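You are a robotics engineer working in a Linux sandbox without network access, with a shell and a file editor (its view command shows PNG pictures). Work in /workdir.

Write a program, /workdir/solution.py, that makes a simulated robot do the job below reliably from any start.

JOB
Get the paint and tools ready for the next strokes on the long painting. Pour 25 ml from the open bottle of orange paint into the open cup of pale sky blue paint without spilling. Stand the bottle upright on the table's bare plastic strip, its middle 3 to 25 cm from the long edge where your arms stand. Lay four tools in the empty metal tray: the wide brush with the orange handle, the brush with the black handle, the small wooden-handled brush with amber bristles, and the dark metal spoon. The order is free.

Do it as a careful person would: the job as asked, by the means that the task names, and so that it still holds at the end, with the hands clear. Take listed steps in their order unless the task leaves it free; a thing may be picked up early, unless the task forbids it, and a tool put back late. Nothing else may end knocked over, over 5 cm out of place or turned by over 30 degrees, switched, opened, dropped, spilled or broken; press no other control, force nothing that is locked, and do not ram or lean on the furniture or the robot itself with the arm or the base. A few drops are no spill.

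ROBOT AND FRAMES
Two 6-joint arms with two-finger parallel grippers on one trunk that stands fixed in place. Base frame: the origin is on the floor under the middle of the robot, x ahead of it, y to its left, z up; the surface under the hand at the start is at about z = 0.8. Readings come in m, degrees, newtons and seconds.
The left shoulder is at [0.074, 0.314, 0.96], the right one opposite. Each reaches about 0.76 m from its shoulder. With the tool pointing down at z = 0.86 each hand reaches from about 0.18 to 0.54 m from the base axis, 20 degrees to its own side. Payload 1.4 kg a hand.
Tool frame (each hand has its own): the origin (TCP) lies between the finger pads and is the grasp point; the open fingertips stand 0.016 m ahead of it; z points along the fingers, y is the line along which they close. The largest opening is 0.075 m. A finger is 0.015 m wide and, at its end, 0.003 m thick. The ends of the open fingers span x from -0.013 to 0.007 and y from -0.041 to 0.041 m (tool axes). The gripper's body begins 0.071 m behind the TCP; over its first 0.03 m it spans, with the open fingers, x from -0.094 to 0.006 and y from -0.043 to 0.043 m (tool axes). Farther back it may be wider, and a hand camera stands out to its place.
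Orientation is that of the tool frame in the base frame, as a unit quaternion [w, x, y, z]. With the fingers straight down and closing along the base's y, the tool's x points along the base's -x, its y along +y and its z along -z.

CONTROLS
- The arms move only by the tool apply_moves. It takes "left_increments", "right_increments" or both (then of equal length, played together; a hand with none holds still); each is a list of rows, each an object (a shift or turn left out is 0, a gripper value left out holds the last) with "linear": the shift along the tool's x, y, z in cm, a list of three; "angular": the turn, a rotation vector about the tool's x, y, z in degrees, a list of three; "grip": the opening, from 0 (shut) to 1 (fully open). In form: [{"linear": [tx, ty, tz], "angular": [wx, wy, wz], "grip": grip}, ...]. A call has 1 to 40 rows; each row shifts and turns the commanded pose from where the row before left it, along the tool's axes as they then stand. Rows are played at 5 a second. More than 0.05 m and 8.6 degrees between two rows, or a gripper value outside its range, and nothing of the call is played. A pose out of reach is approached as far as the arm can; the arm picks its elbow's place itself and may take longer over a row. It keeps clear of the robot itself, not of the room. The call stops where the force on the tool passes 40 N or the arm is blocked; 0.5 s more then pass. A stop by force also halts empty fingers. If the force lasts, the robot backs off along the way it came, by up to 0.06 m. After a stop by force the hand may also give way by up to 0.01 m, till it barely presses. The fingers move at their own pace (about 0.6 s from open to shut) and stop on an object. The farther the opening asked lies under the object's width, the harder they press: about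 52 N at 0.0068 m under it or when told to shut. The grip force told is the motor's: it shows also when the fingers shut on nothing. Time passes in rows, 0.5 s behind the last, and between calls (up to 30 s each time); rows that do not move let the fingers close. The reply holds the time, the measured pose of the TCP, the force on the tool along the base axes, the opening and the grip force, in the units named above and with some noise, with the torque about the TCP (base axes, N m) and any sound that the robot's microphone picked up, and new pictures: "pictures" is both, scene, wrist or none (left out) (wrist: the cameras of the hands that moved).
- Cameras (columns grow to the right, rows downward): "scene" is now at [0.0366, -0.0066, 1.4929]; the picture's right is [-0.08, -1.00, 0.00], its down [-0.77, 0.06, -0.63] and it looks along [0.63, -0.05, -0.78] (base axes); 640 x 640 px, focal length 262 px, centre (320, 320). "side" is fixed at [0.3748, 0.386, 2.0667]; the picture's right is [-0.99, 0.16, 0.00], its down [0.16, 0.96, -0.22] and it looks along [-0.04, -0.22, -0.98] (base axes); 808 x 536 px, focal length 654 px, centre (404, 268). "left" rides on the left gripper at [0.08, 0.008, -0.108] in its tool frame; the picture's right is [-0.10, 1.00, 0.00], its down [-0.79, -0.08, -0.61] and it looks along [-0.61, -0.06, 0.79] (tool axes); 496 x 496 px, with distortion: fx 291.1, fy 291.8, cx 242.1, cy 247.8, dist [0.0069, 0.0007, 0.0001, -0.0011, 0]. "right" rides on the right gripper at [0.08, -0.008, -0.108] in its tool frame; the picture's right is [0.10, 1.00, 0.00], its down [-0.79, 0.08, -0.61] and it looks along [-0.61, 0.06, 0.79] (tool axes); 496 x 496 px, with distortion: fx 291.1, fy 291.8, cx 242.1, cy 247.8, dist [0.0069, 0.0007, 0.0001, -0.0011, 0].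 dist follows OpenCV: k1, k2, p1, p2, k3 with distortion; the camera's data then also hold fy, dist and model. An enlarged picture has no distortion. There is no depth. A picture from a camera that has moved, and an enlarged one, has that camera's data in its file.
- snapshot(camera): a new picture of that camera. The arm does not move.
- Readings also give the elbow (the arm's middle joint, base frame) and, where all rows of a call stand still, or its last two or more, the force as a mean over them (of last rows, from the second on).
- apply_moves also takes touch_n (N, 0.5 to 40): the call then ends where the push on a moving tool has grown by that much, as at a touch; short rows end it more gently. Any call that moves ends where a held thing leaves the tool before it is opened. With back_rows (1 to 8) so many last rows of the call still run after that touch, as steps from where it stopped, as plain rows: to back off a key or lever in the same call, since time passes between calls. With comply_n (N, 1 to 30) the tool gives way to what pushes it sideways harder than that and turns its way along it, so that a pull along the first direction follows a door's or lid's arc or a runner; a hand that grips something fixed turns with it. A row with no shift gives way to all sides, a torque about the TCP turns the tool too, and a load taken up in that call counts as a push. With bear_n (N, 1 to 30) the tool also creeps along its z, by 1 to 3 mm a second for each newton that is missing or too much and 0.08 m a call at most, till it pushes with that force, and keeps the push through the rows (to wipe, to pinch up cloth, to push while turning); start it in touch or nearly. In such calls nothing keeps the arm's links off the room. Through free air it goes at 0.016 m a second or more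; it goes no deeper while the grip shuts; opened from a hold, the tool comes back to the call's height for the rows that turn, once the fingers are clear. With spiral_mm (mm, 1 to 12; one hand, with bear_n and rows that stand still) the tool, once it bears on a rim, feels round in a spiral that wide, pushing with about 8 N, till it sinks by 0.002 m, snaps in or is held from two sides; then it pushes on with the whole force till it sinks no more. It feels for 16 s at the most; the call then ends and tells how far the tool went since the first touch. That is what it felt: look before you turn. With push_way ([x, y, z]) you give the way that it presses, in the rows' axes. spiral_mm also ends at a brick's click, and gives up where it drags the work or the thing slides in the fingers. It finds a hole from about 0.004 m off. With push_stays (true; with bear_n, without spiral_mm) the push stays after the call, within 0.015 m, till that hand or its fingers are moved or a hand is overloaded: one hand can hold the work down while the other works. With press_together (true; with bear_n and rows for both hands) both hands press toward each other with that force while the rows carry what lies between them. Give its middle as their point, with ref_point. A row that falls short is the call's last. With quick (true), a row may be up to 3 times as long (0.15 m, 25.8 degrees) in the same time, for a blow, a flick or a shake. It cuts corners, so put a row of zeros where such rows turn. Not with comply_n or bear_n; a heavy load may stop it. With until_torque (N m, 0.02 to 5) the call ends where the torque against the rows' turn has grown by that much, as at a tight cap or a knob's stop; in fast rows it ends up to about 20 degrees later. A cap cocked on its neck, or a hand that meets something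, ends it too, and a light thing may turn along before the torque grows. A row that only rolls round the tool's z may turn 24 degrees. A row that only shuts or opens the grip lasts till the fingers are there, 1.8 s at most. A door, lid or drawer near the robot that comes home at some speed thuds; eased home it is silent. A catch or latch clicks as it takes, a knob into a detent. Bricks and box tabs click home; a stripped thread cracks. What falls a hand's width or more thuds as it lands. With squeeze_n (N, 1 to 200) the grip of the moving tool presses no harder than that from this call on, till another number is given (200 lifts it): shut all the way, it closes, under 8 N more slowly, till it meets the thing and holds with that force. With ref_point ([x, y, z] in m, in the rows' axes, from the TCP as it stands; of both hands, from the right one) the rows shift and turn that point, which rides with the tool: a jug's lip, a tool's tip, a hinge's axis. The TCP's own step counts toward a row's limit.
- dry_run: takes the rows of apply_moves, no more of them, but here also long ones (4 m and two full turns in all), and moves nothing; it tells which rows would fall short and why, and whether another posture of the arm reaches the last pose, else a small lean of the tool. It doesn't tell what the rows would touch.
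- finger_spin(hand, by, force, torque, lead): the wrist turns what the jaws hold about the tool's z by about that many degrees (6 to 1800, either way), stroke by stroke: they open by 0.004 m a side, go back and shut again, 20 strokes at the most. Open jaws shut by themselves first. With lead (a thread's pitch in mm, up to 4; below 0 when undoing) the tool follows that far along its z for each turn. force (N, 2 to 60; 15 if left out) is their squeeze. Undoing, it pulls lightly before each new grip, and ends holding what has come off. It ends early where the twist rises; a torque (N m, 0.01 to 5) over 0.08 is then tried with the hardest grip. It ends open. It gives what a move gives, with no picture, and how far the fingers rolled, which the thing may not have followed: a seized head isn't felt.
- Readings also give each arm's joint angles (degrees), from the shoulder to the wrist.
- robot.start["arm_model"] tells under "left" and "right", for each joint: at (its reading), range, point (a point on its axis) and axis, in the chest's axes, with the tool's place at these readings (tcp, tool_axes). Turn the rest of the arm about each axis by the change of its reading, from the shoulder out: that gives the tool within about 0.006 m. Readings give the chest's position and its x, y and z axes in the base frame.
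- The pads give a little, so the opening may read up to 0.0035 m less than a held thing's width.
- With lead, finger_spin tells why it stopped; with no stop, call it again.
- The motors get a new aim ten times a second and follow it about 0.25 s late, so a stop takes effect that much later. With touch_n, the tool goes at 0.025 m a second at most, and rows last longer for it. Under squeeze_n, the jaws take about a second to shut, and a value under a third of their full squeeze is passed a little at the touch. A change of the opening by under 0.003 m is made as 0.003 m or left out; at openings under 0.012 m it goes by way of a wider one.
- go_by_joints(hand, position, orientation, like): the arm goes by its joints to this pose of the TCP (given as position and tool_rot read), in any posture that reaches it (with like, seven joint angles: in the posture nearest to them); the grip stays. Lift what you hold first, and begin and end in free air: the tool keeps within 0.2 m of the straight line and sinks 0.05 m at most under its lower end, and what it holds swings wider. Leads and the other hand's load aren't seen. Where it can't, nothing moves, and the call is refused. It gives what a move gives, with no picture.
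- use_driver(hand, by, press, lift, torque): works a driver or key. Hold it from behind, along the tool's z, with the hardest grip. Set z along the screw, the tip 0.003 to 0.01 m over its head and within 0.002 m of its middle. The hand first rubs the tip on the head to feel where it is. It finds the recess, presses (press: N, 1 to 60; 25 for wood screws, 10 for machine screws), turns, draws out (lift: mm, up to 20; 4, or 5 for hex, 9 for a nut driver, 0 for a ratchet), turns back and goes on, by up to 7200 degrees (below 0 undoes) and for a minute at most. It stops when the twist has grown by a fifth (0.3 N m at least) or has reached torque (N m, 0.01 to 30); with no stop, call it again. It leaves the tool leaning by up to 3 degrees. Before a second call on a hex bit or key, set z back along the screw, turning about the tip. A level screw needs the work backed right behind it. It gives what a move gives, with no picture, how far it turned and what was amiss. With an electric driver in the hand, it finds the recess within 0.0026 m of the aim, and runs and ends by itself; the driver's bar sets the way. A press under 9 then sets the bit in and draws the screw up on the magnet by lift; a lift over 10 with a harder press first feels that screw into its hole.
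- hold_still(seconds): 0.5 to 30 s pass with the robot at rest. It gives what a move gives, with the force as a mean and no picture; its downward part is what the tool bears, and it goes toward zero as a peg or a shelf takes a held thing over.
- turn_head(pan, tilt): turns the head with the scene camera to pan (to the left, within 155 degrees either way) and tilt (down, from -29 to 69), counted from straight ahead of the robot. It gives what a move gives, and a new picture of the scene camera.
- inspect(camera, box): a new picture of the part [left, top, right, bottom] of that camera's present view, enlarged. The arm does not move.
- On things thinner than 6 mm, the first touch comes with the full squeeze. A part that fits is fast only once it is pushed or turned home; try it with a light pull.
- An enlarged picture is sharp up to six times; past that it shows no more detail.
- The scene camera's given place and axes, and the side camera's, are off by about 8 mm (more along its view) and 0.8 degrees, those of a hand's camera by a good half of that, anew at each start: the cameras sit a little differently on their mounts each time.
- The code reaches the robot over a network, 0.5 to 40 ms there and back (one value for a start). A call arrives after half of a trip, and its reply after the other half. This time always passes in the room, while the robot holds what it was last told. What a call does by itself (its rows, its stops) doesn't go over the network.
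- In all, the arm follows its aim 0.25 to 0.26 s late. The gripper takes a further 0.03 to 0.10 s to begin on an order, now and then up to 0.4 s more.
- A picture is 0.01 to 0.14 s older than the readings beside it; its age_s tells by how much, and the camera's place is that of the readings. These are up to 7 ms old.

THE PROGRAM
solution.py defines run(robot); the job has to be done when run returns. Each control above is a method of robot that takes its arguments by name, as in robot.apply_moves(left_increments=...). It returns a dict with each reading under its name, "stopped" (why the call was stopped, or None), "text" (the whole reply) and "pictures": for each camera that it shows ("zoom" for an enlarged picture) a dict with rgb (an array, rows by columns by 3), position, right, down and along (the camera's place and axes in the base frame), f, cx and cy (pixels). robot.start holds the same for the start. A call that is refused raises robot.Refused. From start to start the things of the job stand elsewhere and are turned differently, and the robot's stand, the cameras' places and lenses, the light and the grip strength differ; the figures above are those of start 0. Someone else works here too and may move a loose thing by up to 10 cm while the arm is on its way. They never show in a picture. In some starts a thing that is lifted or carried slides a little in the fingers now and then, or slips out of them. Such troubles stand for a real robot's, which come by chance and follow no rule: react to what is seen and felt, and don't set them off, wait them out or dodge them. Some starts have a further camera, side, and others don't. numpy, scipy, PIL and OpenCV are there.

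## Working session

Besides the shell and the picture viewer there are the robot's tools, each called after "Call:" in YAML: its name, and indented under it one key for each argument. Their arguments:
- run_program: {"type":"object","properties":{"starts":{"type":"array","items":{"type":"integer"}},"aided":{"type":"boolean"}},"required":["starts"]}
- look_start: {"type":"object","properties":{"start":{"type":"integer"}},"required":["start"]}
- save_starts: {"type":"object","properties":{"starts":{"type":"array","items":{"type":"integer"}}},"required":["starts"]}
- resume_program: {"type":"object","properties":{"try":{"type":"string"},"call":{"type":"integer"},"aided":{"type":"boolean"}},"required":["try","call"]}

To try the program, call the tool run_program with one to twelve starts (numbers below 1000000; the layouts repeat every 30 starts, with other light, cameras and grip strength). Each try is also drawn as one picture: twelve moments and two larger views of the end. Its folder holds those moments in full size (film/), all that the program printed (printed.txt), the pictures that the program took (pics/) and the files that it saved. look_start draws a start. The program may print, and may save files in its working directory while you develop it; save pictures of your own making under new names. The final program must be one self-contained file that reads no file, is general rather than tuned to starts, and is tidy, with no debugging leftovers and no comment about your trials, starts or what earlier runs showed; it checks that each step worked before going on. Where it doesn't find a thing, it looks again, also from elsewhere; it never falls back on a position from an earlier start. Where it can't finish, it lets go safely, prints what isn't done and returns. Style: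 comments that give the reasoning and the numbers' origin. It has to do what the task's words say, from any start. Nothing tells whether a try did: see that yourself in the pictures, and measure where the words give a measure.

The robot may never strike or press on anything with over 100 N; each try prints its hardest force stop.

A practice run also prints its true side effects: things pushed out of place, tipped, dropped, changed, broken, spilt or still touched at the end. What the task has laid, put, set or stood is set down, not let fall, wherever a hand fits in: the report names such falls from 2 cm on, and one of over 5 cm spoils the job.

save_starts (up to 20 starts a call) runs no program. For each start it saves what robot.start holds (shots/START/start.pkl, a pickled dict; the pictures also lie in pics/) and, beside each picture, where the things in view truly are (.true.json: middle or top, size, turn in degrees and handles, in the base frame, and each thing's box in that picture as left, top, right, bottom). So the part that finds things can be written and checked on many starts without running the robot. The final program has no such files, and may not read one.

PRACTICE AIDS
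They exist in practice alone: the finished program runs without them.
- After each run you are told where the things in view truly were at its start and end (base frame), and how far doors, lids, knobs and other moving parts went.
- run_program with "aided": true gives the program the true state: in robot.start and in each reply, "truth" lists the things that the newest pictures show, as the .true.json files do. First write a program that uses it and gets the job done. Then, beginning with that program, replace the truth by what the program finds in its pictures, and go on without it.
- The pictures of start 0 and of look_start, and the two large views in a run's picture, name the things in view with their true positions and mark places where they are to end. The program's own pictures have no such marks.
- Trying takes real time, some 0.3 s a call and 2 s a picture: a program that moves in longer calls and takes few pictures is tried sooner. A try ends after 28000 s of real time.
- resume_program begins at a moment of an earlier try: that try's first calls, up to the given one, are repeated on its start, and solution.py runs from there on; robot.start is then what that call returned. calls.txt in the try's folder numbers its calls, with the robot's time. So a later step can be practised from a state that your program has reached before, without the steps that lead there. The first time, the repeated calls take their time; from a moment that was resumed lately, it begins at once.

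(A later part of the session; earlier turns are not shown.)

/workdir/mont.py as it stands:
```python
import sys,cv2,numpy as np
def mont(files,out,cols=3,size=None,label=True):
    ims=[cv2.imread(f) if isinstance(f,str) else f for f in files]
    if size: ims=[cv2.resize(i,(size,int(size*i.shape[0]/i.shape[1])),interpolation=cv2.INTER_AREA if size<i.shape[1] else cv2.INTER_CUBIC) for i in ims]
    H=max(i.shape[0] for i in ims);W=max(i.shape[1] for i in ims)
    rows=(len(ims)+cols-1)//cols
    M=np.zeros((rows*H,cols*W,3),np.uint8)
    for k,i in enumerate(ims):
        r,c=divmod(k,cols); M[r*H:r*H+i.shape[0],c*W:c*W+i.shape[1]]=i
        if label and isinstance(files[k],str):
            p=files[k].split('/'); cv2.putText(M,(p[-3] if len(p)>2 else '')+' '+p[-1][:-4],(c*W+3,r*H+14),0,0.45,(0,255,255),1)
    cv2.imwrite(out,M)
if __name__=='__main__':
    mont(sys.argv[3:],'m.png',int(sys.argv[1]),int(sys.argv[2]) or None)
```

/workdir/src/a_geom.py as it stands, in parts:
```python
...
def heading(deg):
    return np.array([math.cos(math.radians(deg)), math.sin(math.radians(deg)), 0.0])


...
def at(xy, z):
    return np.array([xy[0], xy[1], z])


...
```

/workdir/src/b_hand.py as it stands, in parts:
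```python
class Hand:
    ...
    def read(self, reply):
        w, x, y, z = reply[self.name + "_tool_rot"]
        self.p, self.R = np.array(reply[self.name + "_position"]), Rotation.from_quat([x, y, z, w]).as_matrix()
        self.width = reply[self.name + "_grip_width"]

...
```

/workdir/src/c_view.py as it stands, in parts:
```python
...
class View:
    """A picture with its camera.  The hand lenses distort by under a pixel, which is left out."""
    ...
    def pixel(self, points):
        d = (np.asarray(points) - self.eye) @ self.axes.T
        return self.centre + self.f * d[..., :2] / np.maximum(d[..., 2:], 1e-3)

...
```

View /workdir/m.png

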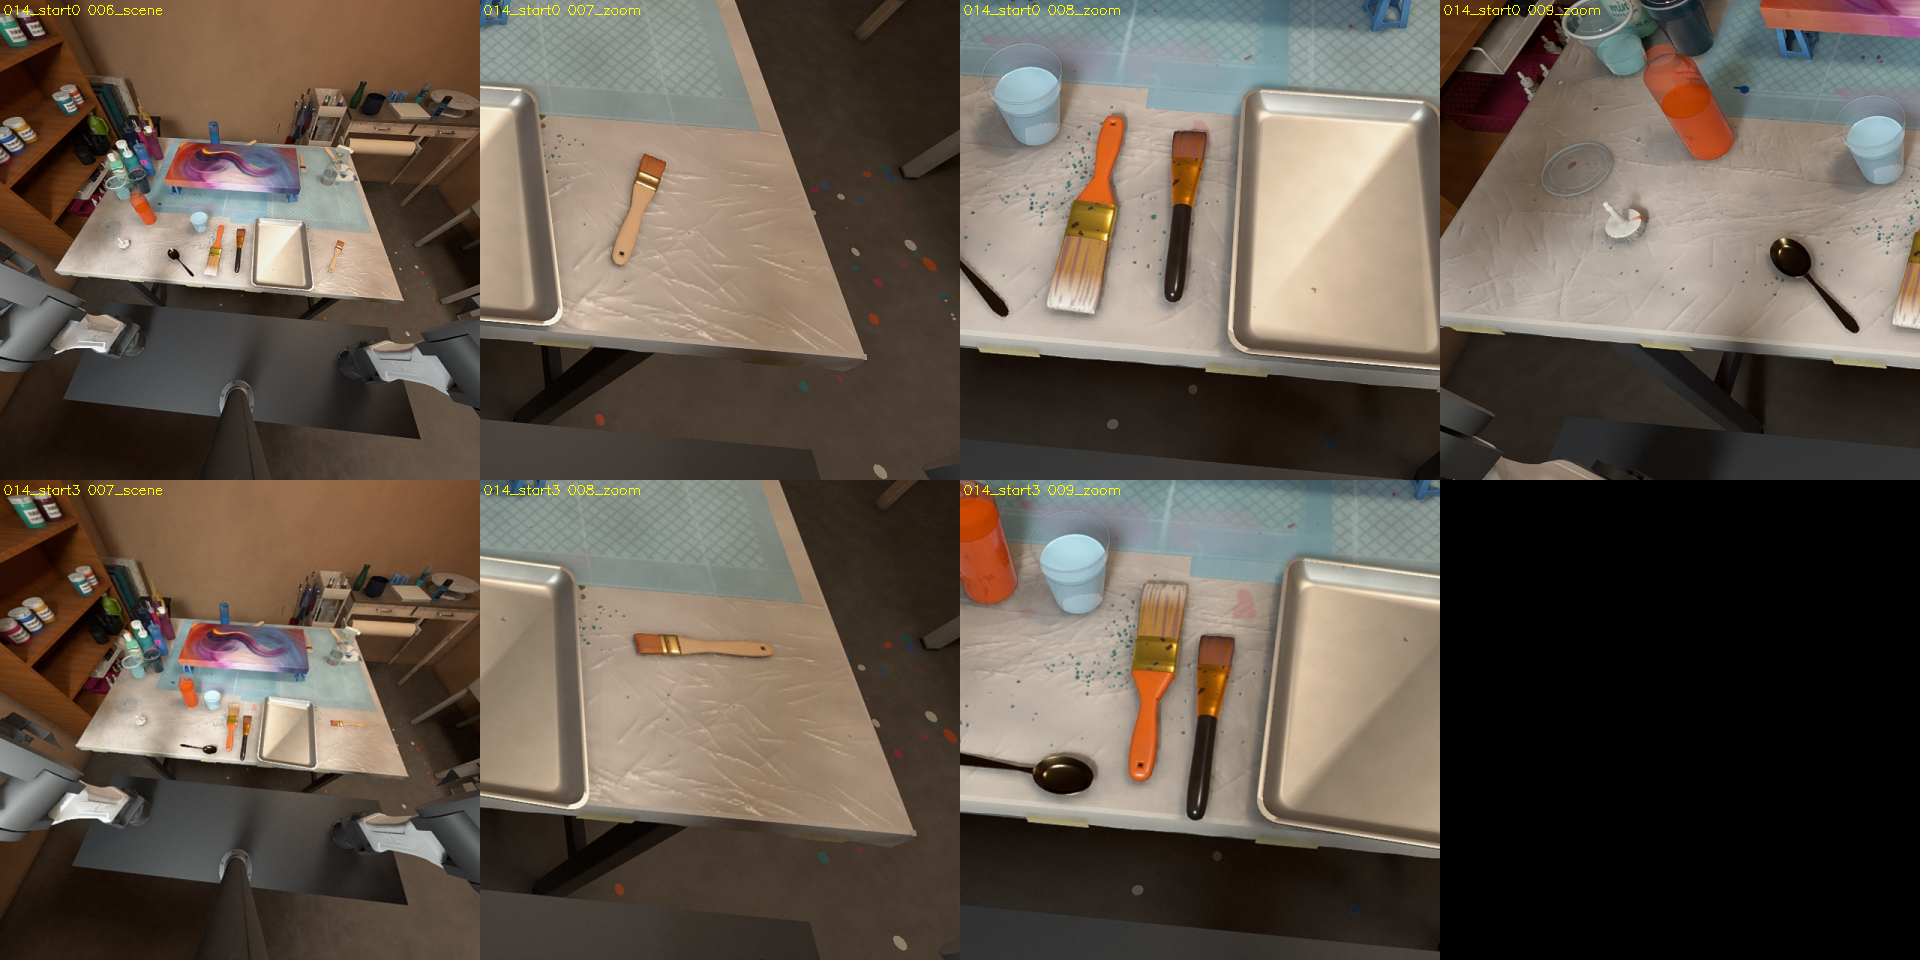

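Call:
run_program:
  starts: [4,6,10,12,17,20,23,26,28,29]
  aided: true

```text
start 4: the program ran to its end; ended at 12 s after 8 calls; force stops 0; side effects: none; picture: runs/015_start4/film.png
truly, at the start (base frame, m): orange squeeze bottle middle [0.456, 0.234, 0.879], turned -157.0 degrees; sky blue paint cup middle [0.557, 0.179, 0.847], turned -84.0 degrees; bare front strip top [0.46, 0.031, 0.8], turned -90.0 degrees; wide orange brush middle [0.471, 0.065, 0.809], turned 0.0 degrees; metal drip tray middle [0.475, -0.18, 0.811], turned 0.0 degrees; black mop brush middle [0.471, -0.014, 0.81], turned 0.0 degrees; small amber brush middle [0.491, -0.389, 0.804], turned -37.0 degrees; old spoon middle [0.349, 0.239, 0.803], turned 77.0 degrees; orange nozzle cap middle [0.45, 0.45, 0.826], turned -90.0 degrees; sky blue cup lid middle [0.53, 0.55, 0.803], turned -90.0 degrees; canvas riser middle [0.78, -0.242, 0.83], turned -76.0 degrees
truly, at the end (base frame, m): orange squeeze bottle middle [0.456, 0.234, 0.879], turned -157.0 degrees; sky blue paint cup middle [0.557, 0.179, 0.847], turned -84.0 degrees; bare front strip top [0.46, 0.031, 0.8], turned -90.0 degrees; wide orange brush middle [0.471, 0.065, 0.809], turned 0.0 degrees; metal drip tray middle [0.475, -0.18, 0.811], turned 0.0 degrees; black mop brush middle [0.471, -0.014, 0.81], turned 0.0 degrees; small amber brush middle [0.491, -0.389, 0.804], turned -37.0 degrees; old spoon middle [0.349, 0.239, 0.803], turned 77.0 degrees; orange nozzle tip middle [0.45, 0.45, 0.851], turned -90.0 degrees; orange nozzle cap middle [0.45, 0.45, 0.826], turned -90.0 degrees; sky blue cup lid middle [0.53, 0.55, 0.803], turned -90.0 degrees

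start 6: the program ran to its end; ended at 12 s after 8 calls; force stops 0; side effects: none; picture: runs/015_start6/film.png
truly, at the start (base frame, m): orange squeeze bottle middle [0.514, 0.345, 0.879], turned -155.0 degrees; sky blue paint cup middle [0.48, 0.243, 0.847], turned 83.0 degrees; bare front strip top [0.41, 0.031, 0.8], turned -90.0 degrees; wide orange brush middle [0.42, 0.072, 0.809], turned -11.0 degrees; metal drip tray middle [0.425, -0.18, 0.811], turned 0.0 degrees; black mop brush middle [0.421, -0.014, 0.81], turned 0.0 degrees; small amber brush middle [0.356, -0.345, 0.804], turned -158.0 degrees; old spoon middle [0.339, 0.211, 0.803], turned -101.0 degrees; orange nozzle tip middle [0.4, 0.45, 0.851], turned -90.0 degrees; orange nozzle cap middle [0.4, 0.45, 0.826], turned -90.0 degrees; sky blue cup lid middle [0.48, 0.55, 0.803], turned -90.0 degrees; canvas riser middle [0.73, -0.242, 0.83], turned -76.0 degrees; canvas riser middle [0.726, 0.324, 0.83], turned -90.0 degrees
truly, at the end (base frame, m): orange squeeze bottle middle [0.514, 0.345, 0.879], turned -155.0 degrees; sky blue paint cup middle [0.48, 0.243, 0.847], turned 83.0 degrees; bare front strip top [0.41, 0.031, 0.8], turned -90.0 degrees; wide orange brush middle [0.42, 0.072, 0.809], turned -11.0 degrees; metal drip tray middle [0.425, -0.18, 0.811], turned 0.0 degrees; black mop brush middle [0.421, -0.014, 0.81], turned 0.0 degrees; small amber brush middle [0.356, -0.345, 0.804], turned -158.0 degrees; old spoon middle [0.339, 0.211, 0.803], turned -101.0 degrees; orange nozzle tip middle [0.4, 0.45, 0.851], turned -90.0 degrees; orange nozzle cap middle [0.4, 0.45, 0.826], turned -90.0 degrees; sky blue cup lid middle [0.48, 0.55, 0.803], turned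 -90.0 degrees

start 10: the program ran to its end; ended at 11 s after 8 calls; force stops 0; side effects: none; picture: runs/015_start10/film.png
truly, at the start (base frame, m): orange squeeze bottle middle [0.535, 0.343, 0.879], turned 76.0 degrees; sky blue paint cup middle [0.514, 0.222, 0.847], turned 21.0 degrees; bare front strip top [0.46, 0.081, 0.8], turned -90.0 degrees; wide orange brush middle [0.471, 0.115, 0.809], turned 0.0 degrees; metal drip tray middle [0.475, -0.13, 0.811], turned 0.0 degrees; black mop brush middle [0.471, 0.036, 0.81], turned 0.0 degrees; small amber brush middle [0.416, -0.377, 0.804], turned 151.0 degrees; old spoon middle [0.412, 0.315, 0.803], turned 104.0 degrees; orange nozzle tip middle [0.45, 0.5, 0.851], turned -90.0 degrees; orange nozzle cap middle [0.45, 0.5, 0.826], turned -90.0 degrees; sky blue cup lid middle [0.53, 0.6, 0.803], turned -90.0 degrees; canvas riser middle [0.78, -0.192, 0.83], turned -76.0 degrees; aqua cup lid middle [0.723, 0.613, 0.886], turned 10.0 degrees; aqua paint cup middle [0.723, 0.613, 0.843], turned 10.0 degrees
truly, at the end (base frame, m): orange squeeze bottle middle [0.535, 0.343, 0.879], turned 76.0 degrees; sky blue paint cup middle [0.514, 0.222, 0.847], turned 21.0 degrees; bare front strip top [0.46, 0.081, 0.8], turned -90.0 degrees; wide orange brush middle [0.471, 0.115, 0.809], turned 0.0 degrees; metal drip tray middle [0.475, -0.13, 0.811], turned 0.0 degrees; black mop brush middle [0.471, 0.036, 0.81], turned 0.0 degrees; small amber brush middle [0.416, -0.377, 0.804], turned 151.0 degrees; old spoon middle [0.412, 0.315, 0.803], turned 104.0 degrees; orange nozzle tip middle [0.45, 0.5, 0.851], turned -90.0 degrees; orange nozzle cap middle [0.45, 0.5, 0.826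], turned -90.0 degrees

start 12: the program ran to its end; ended at 12 s after 8 calls; force stops 0; side effects: none; picture: runs/015_start12/film.png
truly, at the start (base frame, m): orange squeeze bottle middle [0.376, 0.402, 0.879], turned 66.0 degrees; sky blue paint cup middle [0.47, 0.26, 0.847], turned -90.0 degrees; bare front strip top [0.36, 0.131, 0.8], turned -90.0 degrees; wide orange brush middle [0.371, 0.165, 0.809], turned 0.0 degrees; metal drip tray middle [0.375, -0.08, 0.811], turned 0.0 degrees; black mop brush middle [0.371, 0.086, 0.81], turned 0.0 degrees; small amber brush middle [0.272, -0.286, 0.804], turned -129.0 degrees; old spoon middle [0.261, 0.3, 0.803], turned 89.0 degrees; orange nozzle cap middle [0.35, 0.55, 0.826], turned -90.0 degrees; canvas riser middle [0.676, 0.424, 0.83], turned -90.0 degrees; canvas riser middle [0.68, -0.142, 0.83], turned -76.0 degrees; sky blue cup lid middle [0.43, 0.65, 0.803], turned -90.0 degrees; viridian cup lid middle [0.669, 0.582, 0.898], turned -50.0 degrees; viridian paint cup middle [0.669, 0.581, 0.849], turned -50.0 degrees; spray trigger middle [0.806, -0.36, 0.956], turned to -0.0 degrees (shut 0.0, open 20.0); spray bottle middle [0.822, -0.332, 0.877], turned 60.0 degrees
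truly, at the end (base frame, m): orange squeeze bottle middle [0.376, 0.402, 0.879], turned 66.0 degrees; sky blue paint cup middle [0.47, 0.26, 0.847], turned -90.0 degrees; bare front strip top [0.36, 0.131, 0.8], turned -90.0 degrees; wide orange brush middle [0.371, 0.165, 0.809], turned 0.0 degrees; metal drip tray middle [0.375, -0.08, 0.811], turned 0.0 degrees; black mop brush middle [0.371, 0.086, 0.81], turned 0.0 degrees; small amber brush middle [0.272, -0.286, 0.804], turned -129.0 degrees; old spoon middle [0.261, 0.3, 0.803], turned 89.0 degrees; orange nozzle tip middle [0.35, 0.55, 0.851], turned -90.0 degrees; orange nozzle cap middle [0.35, 0.55, 0.826], turned -90.0 degrees; sky blue cup lid middle [0.43, 0.65, 0.803], turned -90.0 degrees
truly, parts that move: spray trigger turns from 0 (shut) to 20 (open) degrees: -0 at the start, -0 to -0 on the way, -0 at the end

start 17: the program ran to its end; ended at 11 s after 8 calls; force stops 0; side effects: none; picture: runs/015_start17/film.png
truly, at the start (base frame, m): orange squeeze bottle middle [0.38, 0.447, 0.879], turned 108.0 degrees; sky blue paint cup middle [0.488, 0.333, 0.847], turned 21.0 degrees; bare front strip top [0.41, 0.131, 0.8], turned -90.0 degrees; wide orange brush middle [0.421, 0.165, 0.809], turned 0.0 degrees; metal drip tray middle [0.433, -0.121, 0.811], turned 84.0 degrees; black mop brush middle [0.364, 0.094, 0.81], turned 172.0 degrees; small amber brush middle [0.478, -0.354, 0.804], turned -29.0 degrees; old spoon middle [0.341, 0.255, 0.803], turned 20.0 degrees; orange nozzle tip middle [0.4, 0.55, 0.851], turned -90.0 degrees; orange nozzle cap middle [0.4, 0.55, 0.826], turned -90.0 degrees; sky blue cup lid middle [0.48, 0.65, 0.803], turned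 -90.0 degrees; canvas riser middle [0.73, -0.142, 0.83], turned -76.0 degrees; aqua cup lid middle [0.673, 0.663, 0.886], turned 10.0 degrees; aqua paint cup middle [0.673, 0.663, 0.843], turned 10.0 degrees
truly, at the end (base frame, m): orange squeeze bottle middle [0.38, 0.447, 0.879], turned 108.0 degrees; sky blue paint cup middle [0.488, 0.333, 0.847], turned 21.0 degrees; bare front strip top [0.41, 0.131, 0.8], turned -90.0 degrees; wide orange brush middle [0.421, 0.165, 0.809], turned 0.0 degrees; metal drip tray middle [0.433, -0.121, 0.811], turned 84.0 degrees; black mop brush middle [0.364, 0.094, 0.81], turned 172.0 degrees; small amber brush middle [0.478, -0.354, 0.804], turned -29.0 degrees; old spoon middle [0.341, 0.255, 0.803], turned 20.0 degrees; orange nozzle tip middle [0.4, 0.55, 0.851], turned -90.0 degrees; orange nozzle cap middle [0.4, 0.55, 0.826], turned -90.0 degrees; sky blue cup lid middle [0.48, 0.65, 0.803], turned -90.0 degrees

start 20: the program ran to its end; ended at 11 s after 8 calls; force stops 0; side effects: none; picture: runs/015_start20/film.png
truly, at the start (base frame, m): orange squeeze bottle middle [0.384, 0.457, 0.879], turned -10.0 degrees; sky blue paint cup middle [0.52, 0.26, 0.847], turned -90.0 degrees; bare front strip top [0.41, 0.131, 0.8], turned -90.0 degrees; wide orange brush middle [0.421, 0.165, 0.809], turned 0.0 degrees; metal drip tray middle [0.424, -0.098, 0.811], turned -88.0 degrees; black mop brush middle [0.346, 0.098, 0.81], turned -176.0 degrees; small amber brush middle [0.488, -0.355, 0.804], turned -47.0 degrees; old spoon middle [0.336, 0.295, 0.803], turned -21.0 degrees; orange nozzle tip middle [0.4, 0.55, 0.851], turned -90.0 degrees; orange nozzle cap middle [0.4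, 0.55, 0.826], turned -90.0 degrees; sky blue cup lid middle [0.48, 0.65, 0.803], turned -90.0 degrees; canvas riser middle [0.73, -0.142, 0.83], turned -76.0 degrees; aqua cup lid middle [0.673, 0.663, 0.886], turned 10.0 degrees; aqua paint cup middle [0.673, 0.663, 0.843], turned 10.0 degrees
truly, at the end (base frame, m): orange squeeze bottle middle [0.384, 0.457, 0.879], turned -10.0 degrees; sky blue paint cup middle [0.52, 0.26, 0.847], turned -90.0 degrees; bare front strip top [0.41, 0.131, 0.8], turned -90.0 degrees; wide orange brush middle [0.421, 0.165, 0.809], turned 0.0 degrees; metal drip tray middle [0.424, -0.098, 0.811], turned -88.0 degrees; black mop brush middle [0.346, 0.098, 0.81], turned -176.0 degrees; small amber brush middle [0.488, -0.355, 0.804], turned -47.0 degrees; old spoon middle [0.336, 0.295, 0.803], turned -21.0 degrees; orange nozzle tip middle [0.4, 0.55, 0.851], turned -90.0 degrees; orange nozzle cap middle [0.4, 0.55, 0.826], turned -90.0 degrees; sky blue cup lid middle [0.48, 0.65, 0.803], turned -90.0 degrees

start 23: the program ran to its end; ended at 12 s after 8 calls; force stops 0; side effects: none; picture: runs/015_start23/film.png
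truly, at the start (base frame, m): orange squeeze bottle middle [0.459, 0.306, 0.879], turned -34.0 degrees; sky blue paint cup middle [0.47, 0.21, 0.847], turned -90.0 degrees; bare front strip top [0.36, 0.081, 0.8], turned -90.0 degrees; wide orange brush middle [0.371, 0.115, 0.809], turned 0.0 degrees; metal drip tray middle [0.375, -0.13, 0.811], turned 0.0 degrees; black mop brush middle [0.314, 0.023, 0.81], turned 179.0 degrees; small amber brush middle [0.38, -0.306, 0.804], turned -31.0 degrees; old spoon middle [0.312, 0.368, 0.803], turned 73.0 degrees; orange nozzle cap middle [0.35, 0.5, 0.826], turned -90.0 degrees; canvas riser middle [0.68, -0.192, 0.83], turned -76.0 degrees; sky blue cup lid middle [0.43, 0.6, 0.803], turned -90.0 degrees; canvas riser middle [0.676, 0.374, 0.83], turned -90.0 degrees; spray trigger middle [0.806, -0.41, 0.956], turned to -0.0 degrees (shut 0.0, open 20.0); viridian cup lid middle [0.669, 0.532, 0.898], turned -50.0 degrees; viridian paint cup middle [0.669, 0.531, 0.849], turned -50.0 degrees; spray bottle middle [0.822, -0.382, 0.877], turned 60.0 degrees
truly, at the end (base frame, m): orange squeeze bottle middle [0.459, 0.306, 0.879], turned -34.0 degrees; sky blue paint cup middle [0.47, 0.21, 0.847], turned -90.0 degrees; bare front strip top [0.36, 0.081, 0.8], turned -90.0 degrees; wide orange brush middle [0.371, 0.115, 0.809], turned 0.0 degrees; metal drip tray middle [0.375, -0.13, 0.811], turned 0.0 degrees; black mop brush middle [0.314, 0.023, 0.81], turned 179.0 degrees; small amber brush middle [0.38, -0.306, 0.804], turned -31.0 degrees; old spoon middle [0.312, 0.368, 0.803], turned 73.0 degrees; orange nozzle tip middle [0.35, 0.5, 0.851], turned -90.0 degrees; orange nozzle cap middle [0.35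, 0.5, 0.826], turned -90.0 degrees; sky blue cup lid middle [0.43, 0.6, 0.803], turned -90.0 degrees
truly, parts that move: spray trigger turns from 0 (shut) to 20 (open) degrees: -0 at the start, -0 to -0 on the way, -0 at the end

start 26: the program ran to its end; ended at 11 s after 8 calls; force stops 0; side effects: none; picture: runs/015_start26/film.png
truly, at the start (base frame, m): orange squeeze bottle middle [0.439, 0.365, 0.879], turned -74.0 degrees; sky blue paint cup middle [0.479, 0.168, 0.847], turned -2.0 degrees; bare front strip top [0.36, 0.031, 0.8], turned -90.0 degrees; wide orange brush middle [0.358, 0.081, 0.809], turned 179.0 degrees; metal drip tray middle [0.375, -0.18, 0.811], turned 0.0 degrees; black mop brush middle [0.371, -0.014, 0.81], turned 0.0 degrees; small amber brush middle [0.371, -0.37, 0.804], turned 166.0 degrees; old spoon middle [0.359, 0.263, 0.803], turned 94.0 degrees; orange nozzle tip middle [0.35, 0.45, 0.851], turned -90.0 degrees; orange nozzle cap middle [0.35, 0.45, 0.826], turned -90.0 degrees; sky blue cup lid middle [0.43, 0.55, 0.803], turned -90.0 degrees; canvas riser middle [0.68, -0.242, 0.83], turned -76.0 degrees; aqua cup lid middle [0.623, 0.563, 0.886], turned 10.0 degrees; aqua paint cup middle [0.623, 0.563, 0.843], turned 10.0 degrees; viridian cup lid middle [0.669, 0.482, 0.898], turned -50.0 degrees; viridian paint cup middle [0.669, 0.481, 0.849], turned -50.0 degrees
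truly, at the end (base frame, m): orange squeeze bottle middle [0.439, 0.365, 0.879], turned -74.0 degrees; sky blue paint cup middle [0.479, 0.168, 0.847], turned -2.0 degrees; bare front strip top [0.36, 0.031, 0.8], turned -90.0 degrees; wide orange brush middle [0.358, 0.081, 0.809], turned 179.0 degrees; metal drip tray middle [0.375, -0.18, 0.811], turned 0.0 degrees; black mop brush middle [0.371, -0.014, 0.81], turned 0.0 degrees; small amber brush middle [0.371, -0.37, 0.804], turned 166.0 degrees; old spoon middle [0.359, 0.263, 0.803], turned 94.0 degrees; orange nozzle tip middle [0.35, 0.45, 0.851], turned -90.0 degrees; orange nozzle cap middle [0.35, 0.45, 0.826], turned -90.0 degrees; sky blue cup lid middle [0.43, 0.55, 0.803], turned -90.0 degrees
truly, parts that move: mint flip top turns from 0 (shut) to 130 (open) degrees: -0 at the start, -0 to -0 on the way, -0 at the end; spray trigger turns from 0 (shut) to 20 (open) degrees: -0 at the start, -0 to -0 on the way, -0 at the end

start 28: the program ran to its end; ended at 11 s after 8 calls; force stops 0; side effects: none; picture: runs/015_start28/film.png
truly, at the start (base frame, m): orange squeeze bottle middle [0.411, 0.366, 0.879], turned 146.0 degrees; sky blue paint cup middle [0.52, 0.16, 0.847], turned -90.0 degrees; bare front strip top [0.41, 0.031, 0.8], turned -90.0 degrees; wide orange brush middle [0.421, 0.065, 0.809], turned 0.0 degrees; metal drip tray middle [0.425, -0.18, 0.811], turned 0.0 degrees; black mop brush middle [0.448, -0.021, 0.81], turned 1.0 degrees; small amber brush middle [0.431, -0.417, 0.804], turned -160.0 degrees; old spoon middle [0.362, 0.213, 0.803], turned -36.0 degrees; orange nozzle cap middle [0.4, 0.45, 0.826], turned -90.0 degrees;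 sky blue cup lid middle [0.48, 0.55, 0.803], turned -90.0 degrees; canvas riser middle [0.73, -0.242, 0.83], turned -76.0 degrees; aqua cup lid middle [0.673, 0.563, 0.886], turned 10.0 degrees; aqua paint cup middle [0.673, 0.563, 0.843], turned 10.0 degrees; viridian cup lid middle [0.719, 0.482, 0.898], turned -50.0 degrees; viridian paint cup middle [0.719, 0.481, 0.849], turned -50.0 degrees; mint paint bottle middle [0.747, 0.576, 0.881], turned -70.0 degrees
truly, at the end (base frame, m): orange squeeze bottle middle [0.411, 0.366, 0.879], turned 146.0 degrees; sky blue paint cup middle [0.52, 0.16, 0.847], turned -90.0 degrees; bare front strip top [0.41, 0.031, 0.8], turned -90.0 degrees; wide orange brush middle [0.421, 0.065, 0.809], turned 0.0 degrees; metal drip tray middle [0.425, -0.18, 0.811], turned 0.0 degrees; black mop brush middle [0.448, -0.021, 0.81], turned 1.0 degrees; small amber brush middle [0.431, -0.417, 0.804], turned -160.0 degrees; old spoon middle [0.362, 0.213, 0.803], turned -36.0 degrees; orange nozzle tip middle [0.4, 0.45, 0.851], turned -90.0 degrees; orange nozzle cap middle [0.4, 0.45, 0.826], turned -90.0 degrees; sky blue cup lid middle [0.48, 0.55, 0.803], turned -90.0 degrees
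truly, parts that move: mint flip top turns from 0 (shut) to 130 (open) degrees: -0 at the start, -0 to -0 on the way, -0 at the end

start 29: the program ran to its end; ended at 11 s after 8 calls; force stops 0; side effects: none; picture: runs/015_start29/film.png
truly, at the start (base frame, m): orange squeeze bottle middle [0.461, 0.418, 0.879], turned 42.0 degrees; sky blue paint cup middle [0.47, 0.26, 0.847], turned -90.0 degrees; bare front strip top [0.36, 0.131, 0.8], turned -90.0 degrees; wide orange brush middle [0.333, 0.172, 0.809], turned -176.0 degrees; metal drip tray middle [0.375, -0.08, 0.811], turned 0.0 degrees; black mop brush middle [0.371, 0.086, 0.81], turned 0.0 degrees; small amber brush middle [0.362, -0.309, 0.804], turned 145.0 degrees; old spoon middle [0.316, 0.28, 0.803], turned -159.0 degrees; orange nozzle tip middle [0.35, 0.55, 0.851], turned -90.0 degrees; orange nozzle cap middle [0.35, 0.55, 0.826], turned -90.0 degrees; sky blue cup lid middle [0.43, 0.65, 0.803], turned -90.0 degrees; canvas riser middle [0.68, -0.142, 0.83], turned -76.0 degrees; aqua cup lid middle [0.623, 0.663, 0.886], turned 10.0 degrees; aqua paint cup middle [0.623, 0.663, 0.843], turned 10.0 degrees; spray trigger middle [0.806, -0.36, 0.956], turned to -0.0 degrees (shut 0.0, open 20.0); viridian cup lid middle [0.669, 0.582, 0.898], turned -50.0 degrees
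truly, at the end (base frame, m): orange squeeze bottle middle [0.461, 0.418, 0.879], turned 42.0 degrees; sky blue paint cup middle [0.47, 0.26, 0.847], turned -90.0 degrees; bare front strip top [0.36, 0.131, 0.8], turned -90.0 degrees; wide orange brush middle [0.333, 0.172, 0.809], turned -176.0 degrees; metal drip tray middle [0.375, -0.08, 0.811], turned 0.0 degrees; black mop brush middle [0.371, 0.086, 0.81], turned 0.0 degrees; small amber brush middle [0.362, -0.309, 0.804], turned 145.0 degrees; old spoon middle [0.316, 0.28, 0.803], turned -159.0 degrees; orange nozzle tip middle [0.35, 0.55, 0.851], turned -90.0 degrees; orange nozzle cap middle [0.35, 0.55, 0.826], turned -90.0 degrees; sky blue cup lid middle [0.43, 0.65, 0.803], turned -90.0 degrees
truly, parts that move: spray trigger turns from 0 (shut) to 20 (open) degrees: -0 at the start, -0 to -0 on the way, -0 at the end
```

```bash
cd /workdir; cat > dev/data.py <<'E'
import sys,json,glob,os,numpy as np,cv2
sys.path[:0]=['/workdir','/workdir/dev']
from mont import mont
np.set_printoptions(precision=4,suppress=True,linewidth=200)
def load(f):
    j=json.load(open(f+'.json')); p={k:(np.array(v) if isinstance(v,list) else v) for k,v in j.items()}; p['rgb']=np.ascontiguousarray(cv2.imread(f+'.png')[...,::-1]); return p
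def log(run): return [json.loads(l) for l in open(run+'/log.jsonl')]
def pics(run):
    """(log entry, camera, file stem) for each picture the program took"""
    L=[e for e in log(run) if e['pics'] and e['m']!='start']; F=sorted(f[:-4] for f in glob.glob(run+'/pics/*.png') if '/000_' not in f)
    nums=sorted({f.split('/')[-1].split('_')[0] for f in F},key=int); out=[]
    assert len(nums)==len(L),(len(nums),len(L))
    for n,e in zip(nums,L):
        for c in e['pics']: out.append((e,c,f'{run}/pics/{n}_{c}'))
    return out
NAME=dict(bottle='orange squeeze bottle',cup='sky blue paint cup',wide='wide orange brush',black='black mop brush',small='small amber brush',spoon='old spoon',tray='metal drip tray',cap='orange nozzle cap',strip='bare front strip')
def truth(e): return {k:t for t in e.get('truth',[]) for k,n in NAME.items() if t['name']==n}
def lib(*parts):
    ns={}
    exec(compile('\n'.join(open(f).read() for f in sorted(glob.glob('/workdir/src/*.py')) if not parts or os.path.basename(f)[0] in parts),'lib','exec'),ns); return ns
def show(ims,cols,size=None): mont([np.ascontiguousarray(np.clip(i,0,255).astype('u1')[...,::-1]) if i.ndim==3 else cv2.cvtColor(np.clip(i,0,255).astype('u1'),cv2.COLOR_GRAY2BGR) for i in ims],'/workdir/m.png',cols,size)
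E
cat > /tmp/o.py <<'E'
from data import *
globals().update(lib())
def ortho(views,X):
    out=np.zeros(X.shape[:2]+(3,),'f4'); best=np.full(X.shape[:2],-1e9)
    for v in views:
        u=v.pixel(X).astype('f4'); m=np.minimum(u,639-u).min(-1)
        im=cv2.remap(v.rgb,u[...,0],u[...,1],cv2.INTER_LINEAR); k=(m>best)&(m>0); out[k]=im[k]; best[k]=m[k]
    return out
ims=[]
for run in sorted(glob.glob('runs/01[45]_*')):
    P=pics(run); V=[View(load(f)) for e,c,f in P if c=='zoom']
    y,x=np.meshgrid(np.arange(0.7,-0.6,-0.002),np.arange(0.7,0.15,-0.002)); X=np.stack([x,y,x*0+0.805],-1)
    ims.append(ortho(V,X)); print(run,[round(v.f) for v in V],V[0].eye,len(truth(P[0][0])))
show(ims,3)
E
PYTHONPATH=dev python3 /tmp/o.py
```

```text
Traceback (most recent call last):
  File "/tmp/o.py", line 1, in <module>
    from data import *
  File "/workdir/dev/data.py", line 1, in <module>
    import sys,json,glob,os,numpy as np,cv2
ModuleNotFoundError: No module named 'cv2'
```

View /workdir/m.png

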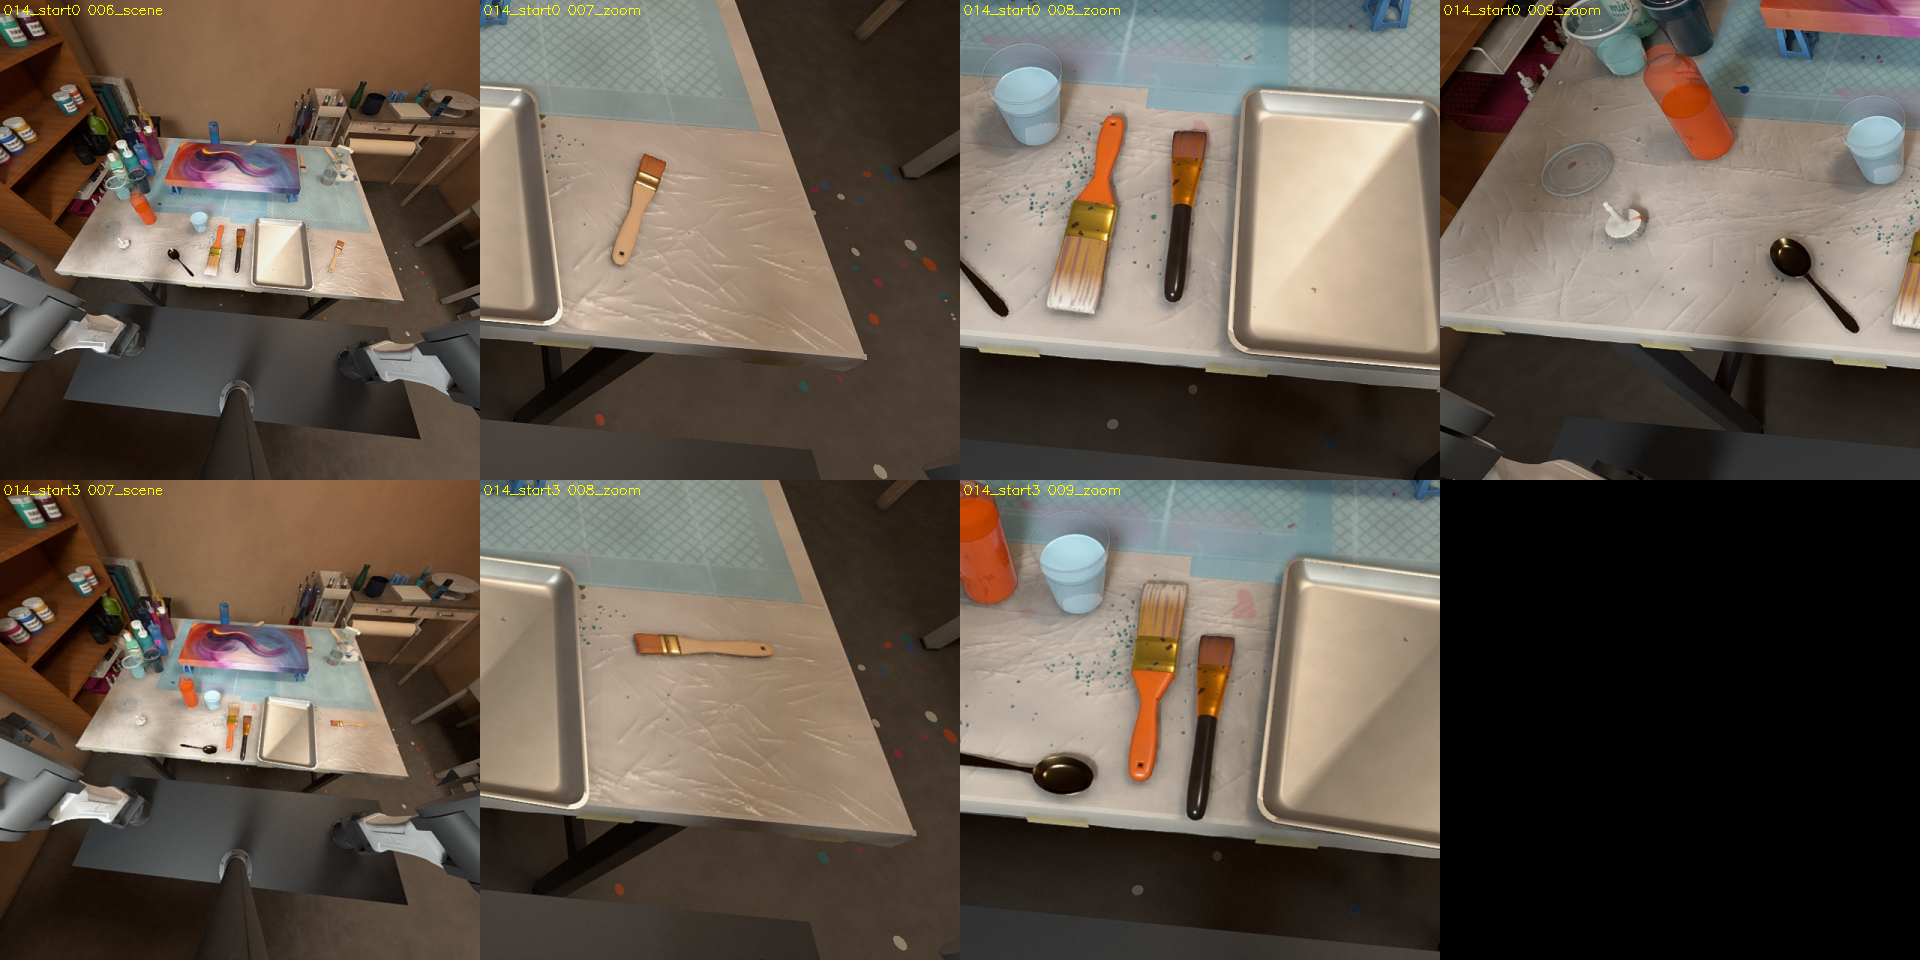

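```bash
cd /workdir; cat > py <<'E'
#!/bin/bash
rm -f /workdir/m.png; cd /workdir; PYTHONPATH=/workdir/dev:$PYTHONPATH exec python3 "$@"
E
chmod +x py; ./py /tmp/o.py
```

```text
runs/014_start0 [886, 1009, 877] [0.0281 0.0066 1.483 ] 9
runs/014_start3 [888, 1006, 873] [0.0282 0.0066 1.483 ] 9
runs/015_start10 [889, 1003, 874] [0.0282 0.0065 1.4831] 9
runs/015_start12 [886, 1008, 877] [0.0282 0.0064 1.483 ] 9
runs/015_start17 [886, 1006, 878] [0.0281 0.0064 1.4829] 9
runs/015_start20 [886, 1009, 875] [0.0282 0.0066 1.483 ] 9
runs/015_start23 [888, 1008, 875] [0.0281 0.0065 1.483 ] 9
runs/015_start26 [887, 1008, 875] [0.0282 0.0064 1.483 ] 9
runs/015_start28 [888, 1007, 879] [0.0283 0.0066 1.4831] 9
runs/015_start29 [885, 1007, 877] [0.0281 0.0064 1.483 ] 9
runs/015_start4 [889, 1005, 879] [0.0281 0.0064 1.483 ] 9
runs/015_start6 [885, 1012, 875] [0.0282 0.0064 1.4831] 9
```

View /workdir/m.png

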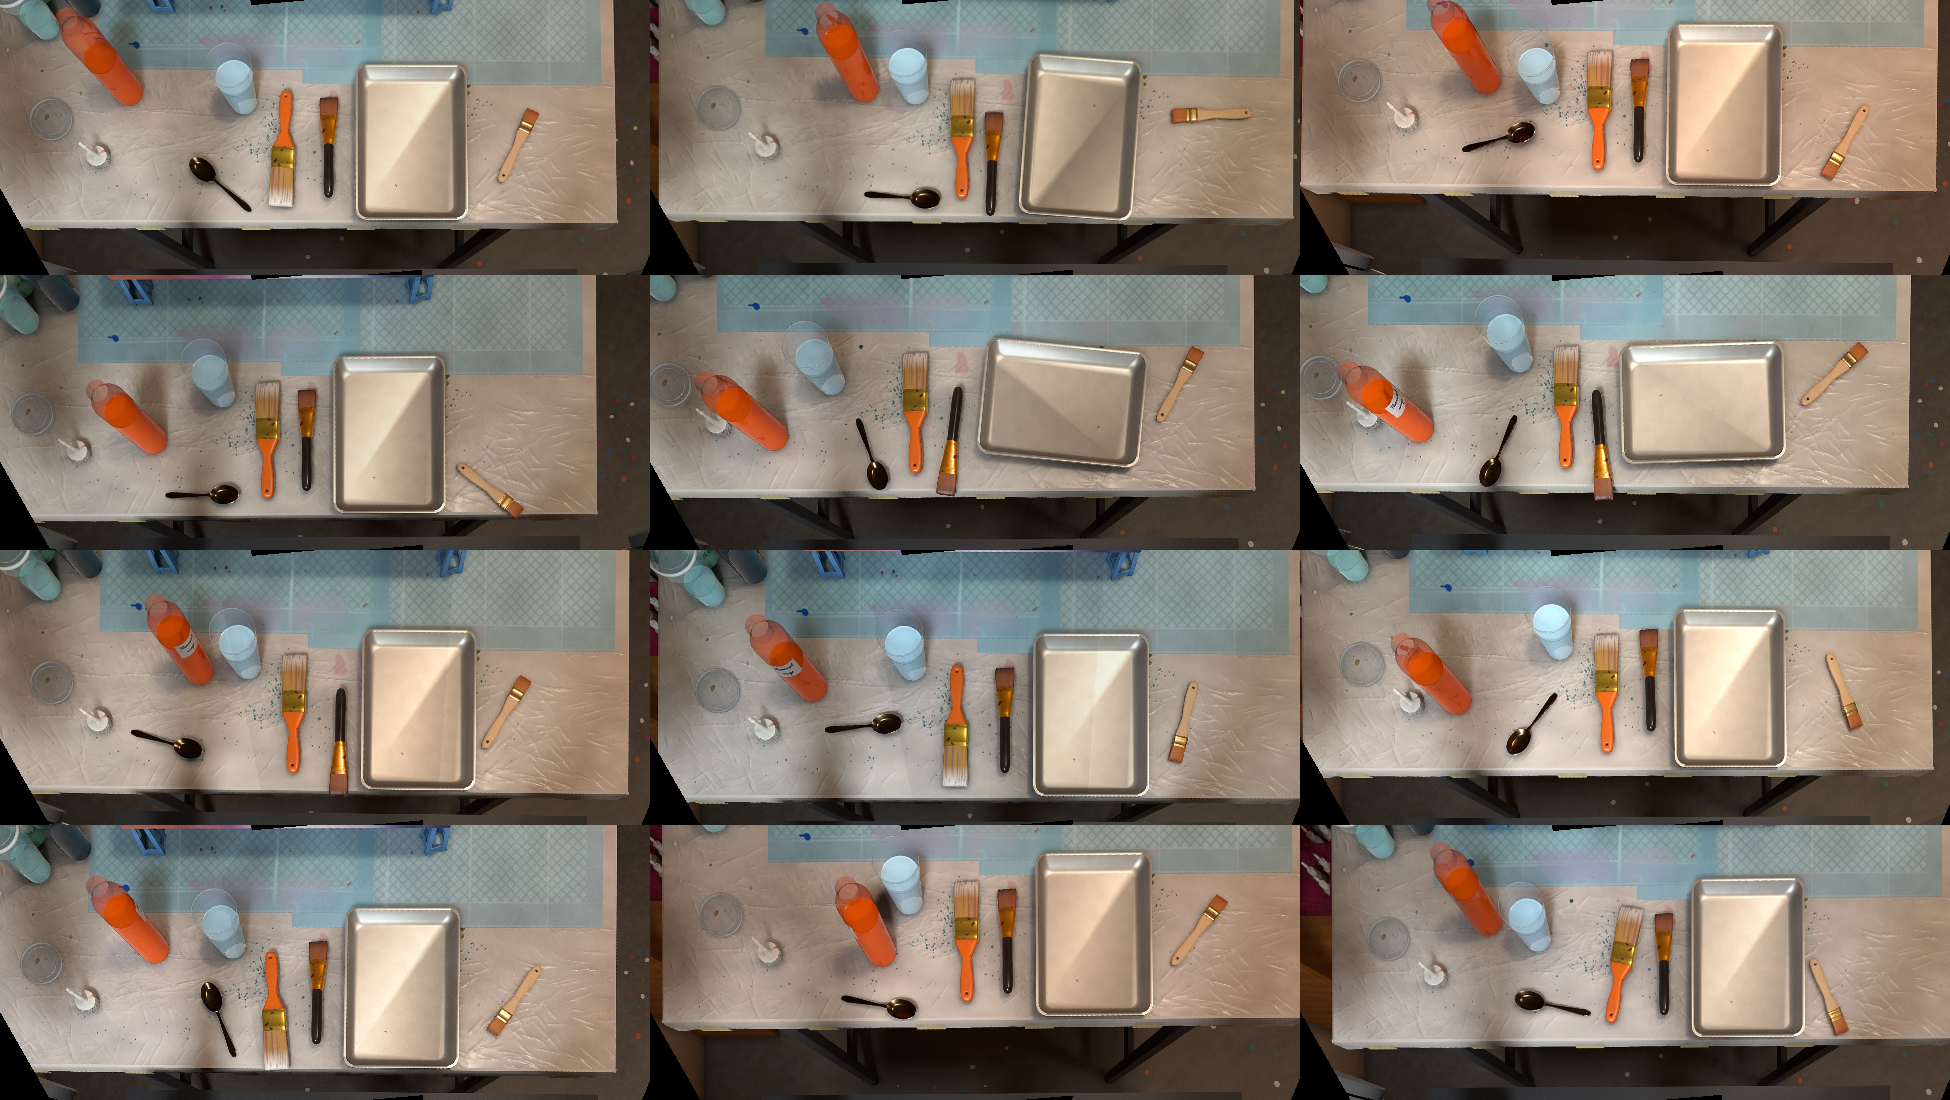

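```bash
cd /workdir; cat > /tmp/o2.py <<'E'
from data import *
globals().update(lib())
import pickle
def ortho(views,X):
    out=np.zeros(X.shape[:2]+(3,),'f4'); best=np.full(X.shape[:2],-1e9)
    for v in views:
        u=v.pixel(X).astype('f4'); m=np.minimum(u,639-u).min(-1)
        im=cv2.remap(v.rgb,u[...,0],u[...,1],cv2.INTER_LINEAR); k=(m>best)&(m>0); out[k]=im[k]; best[k]=m[k]
    return out
D=[]
for run in sorted(glob.glob('runs/01[45]_*')):
    P=pics(run); D.append(([View(load(f)) for e,c,f in P if c=='zoom'],truth(P[0][0])))
ims=[];TP={}
for n,z,A,B in (('wide',0.812,0.15,0.05),('black',0.812,0.15,0.05),('small',0.806,0.15,0.05),('spoon',0.805,0.15,0.05),('tray',0.82,0.18,0.135)):
    res=0.0005 if n!='tray' else 0.001
    a,b=np.meshgrid(np.arange(-A,A+1e-6,res),np.arange(B,-B-1e-6,-res))
    def crop(V,t,d):
        yw=t['yaw']+d[2]; c=np.array(t['centre'])+d[0]*heading(yw)+d[1]*heading(yw+90)
        X=at(c,z)+a[...,None]*heading(yw)+b[...,None]*heading(yw+90); return ortho(V,X)
    ds=[np.zeros(3) for _ in D]; ref=crop(D[0][0],D[0][1][n],ds[0])
    for it in range(3):
        C=[]
        for i,(V,T) in enumerate(D):
            im=crop(V,T[n],ds[i]); m=int(0.028/res) if n!='tray' else 22
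            f=lambda x:cv2.GaussianBlur(np.log(x+8),(0,0),1.5)
            r=cv2.matchTemplate(f(im),f(ref)[m:-m,m:-m],cv2.TM_CCOEFF_NORMED); k=cv2.minMaxLoc(r)[3]
            ds[i][:2]+=[(k[0]-m)*res,-(k[1]-m)*res]; C.append(crop(V,T[n],ds[i]))
        if it==1:
            mean=np.mean(ds,0)
            ds=[d-mean for d in ds]; C=[crop(V,T[n],d) for (V,T),d in zip(D,ds)]
        ref=np.median(C,0).astype('f4')
    print(n,'std of offsets mm',np.std(ds,0)*1000,'max',np.abs(ds).max(0)*1000)
    TP[n]=(ref,res)
    im=cv2.resize(ref,None,fx=1.5,fy=1.5)
    for k in np.arange(-A,A,0.01).round(2):
        x=int((k+A)/res*1.5); im[:(16 if round(k*100)%5==0 else 6),x]=(0,0,255); im[::6,x]=(0,0,255) if round(k*100)%5==0 else im[::6,x]
    for k in np.arange(-0.13,0.131,0.01):
        y=int((B-k)/res*1.5)
        if 0<=y<len(im): im[y,:12]=(0,0,255); im[y,::12]=(0,0,255)
    ims.append(im)
pickle.dump(TP,open('dev/tp.pkl','wb'))
show(ims,2)
E
./py /tmp/o2.py
```

```text
wide std of offsets mm [ 7.1541 10.8436  0.    ] max [13.2083 19.4167  0.    ]
black std of offsets mm [12.8454 10.8768  0.    ] max [26.   22.25  0.  ]
small std of offsets mm [12.1663 10.1046  0.    ] max [26.6667 20.0417  0.    ]
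spoon std of offsets mm [9.8541 8.3295 0.    ] max [20.4583 16.7917  0.    ]
tray std of offsets mm [ 7.1453 15.3397  0.    ] max [10.75   30.9167  0.    ]
```

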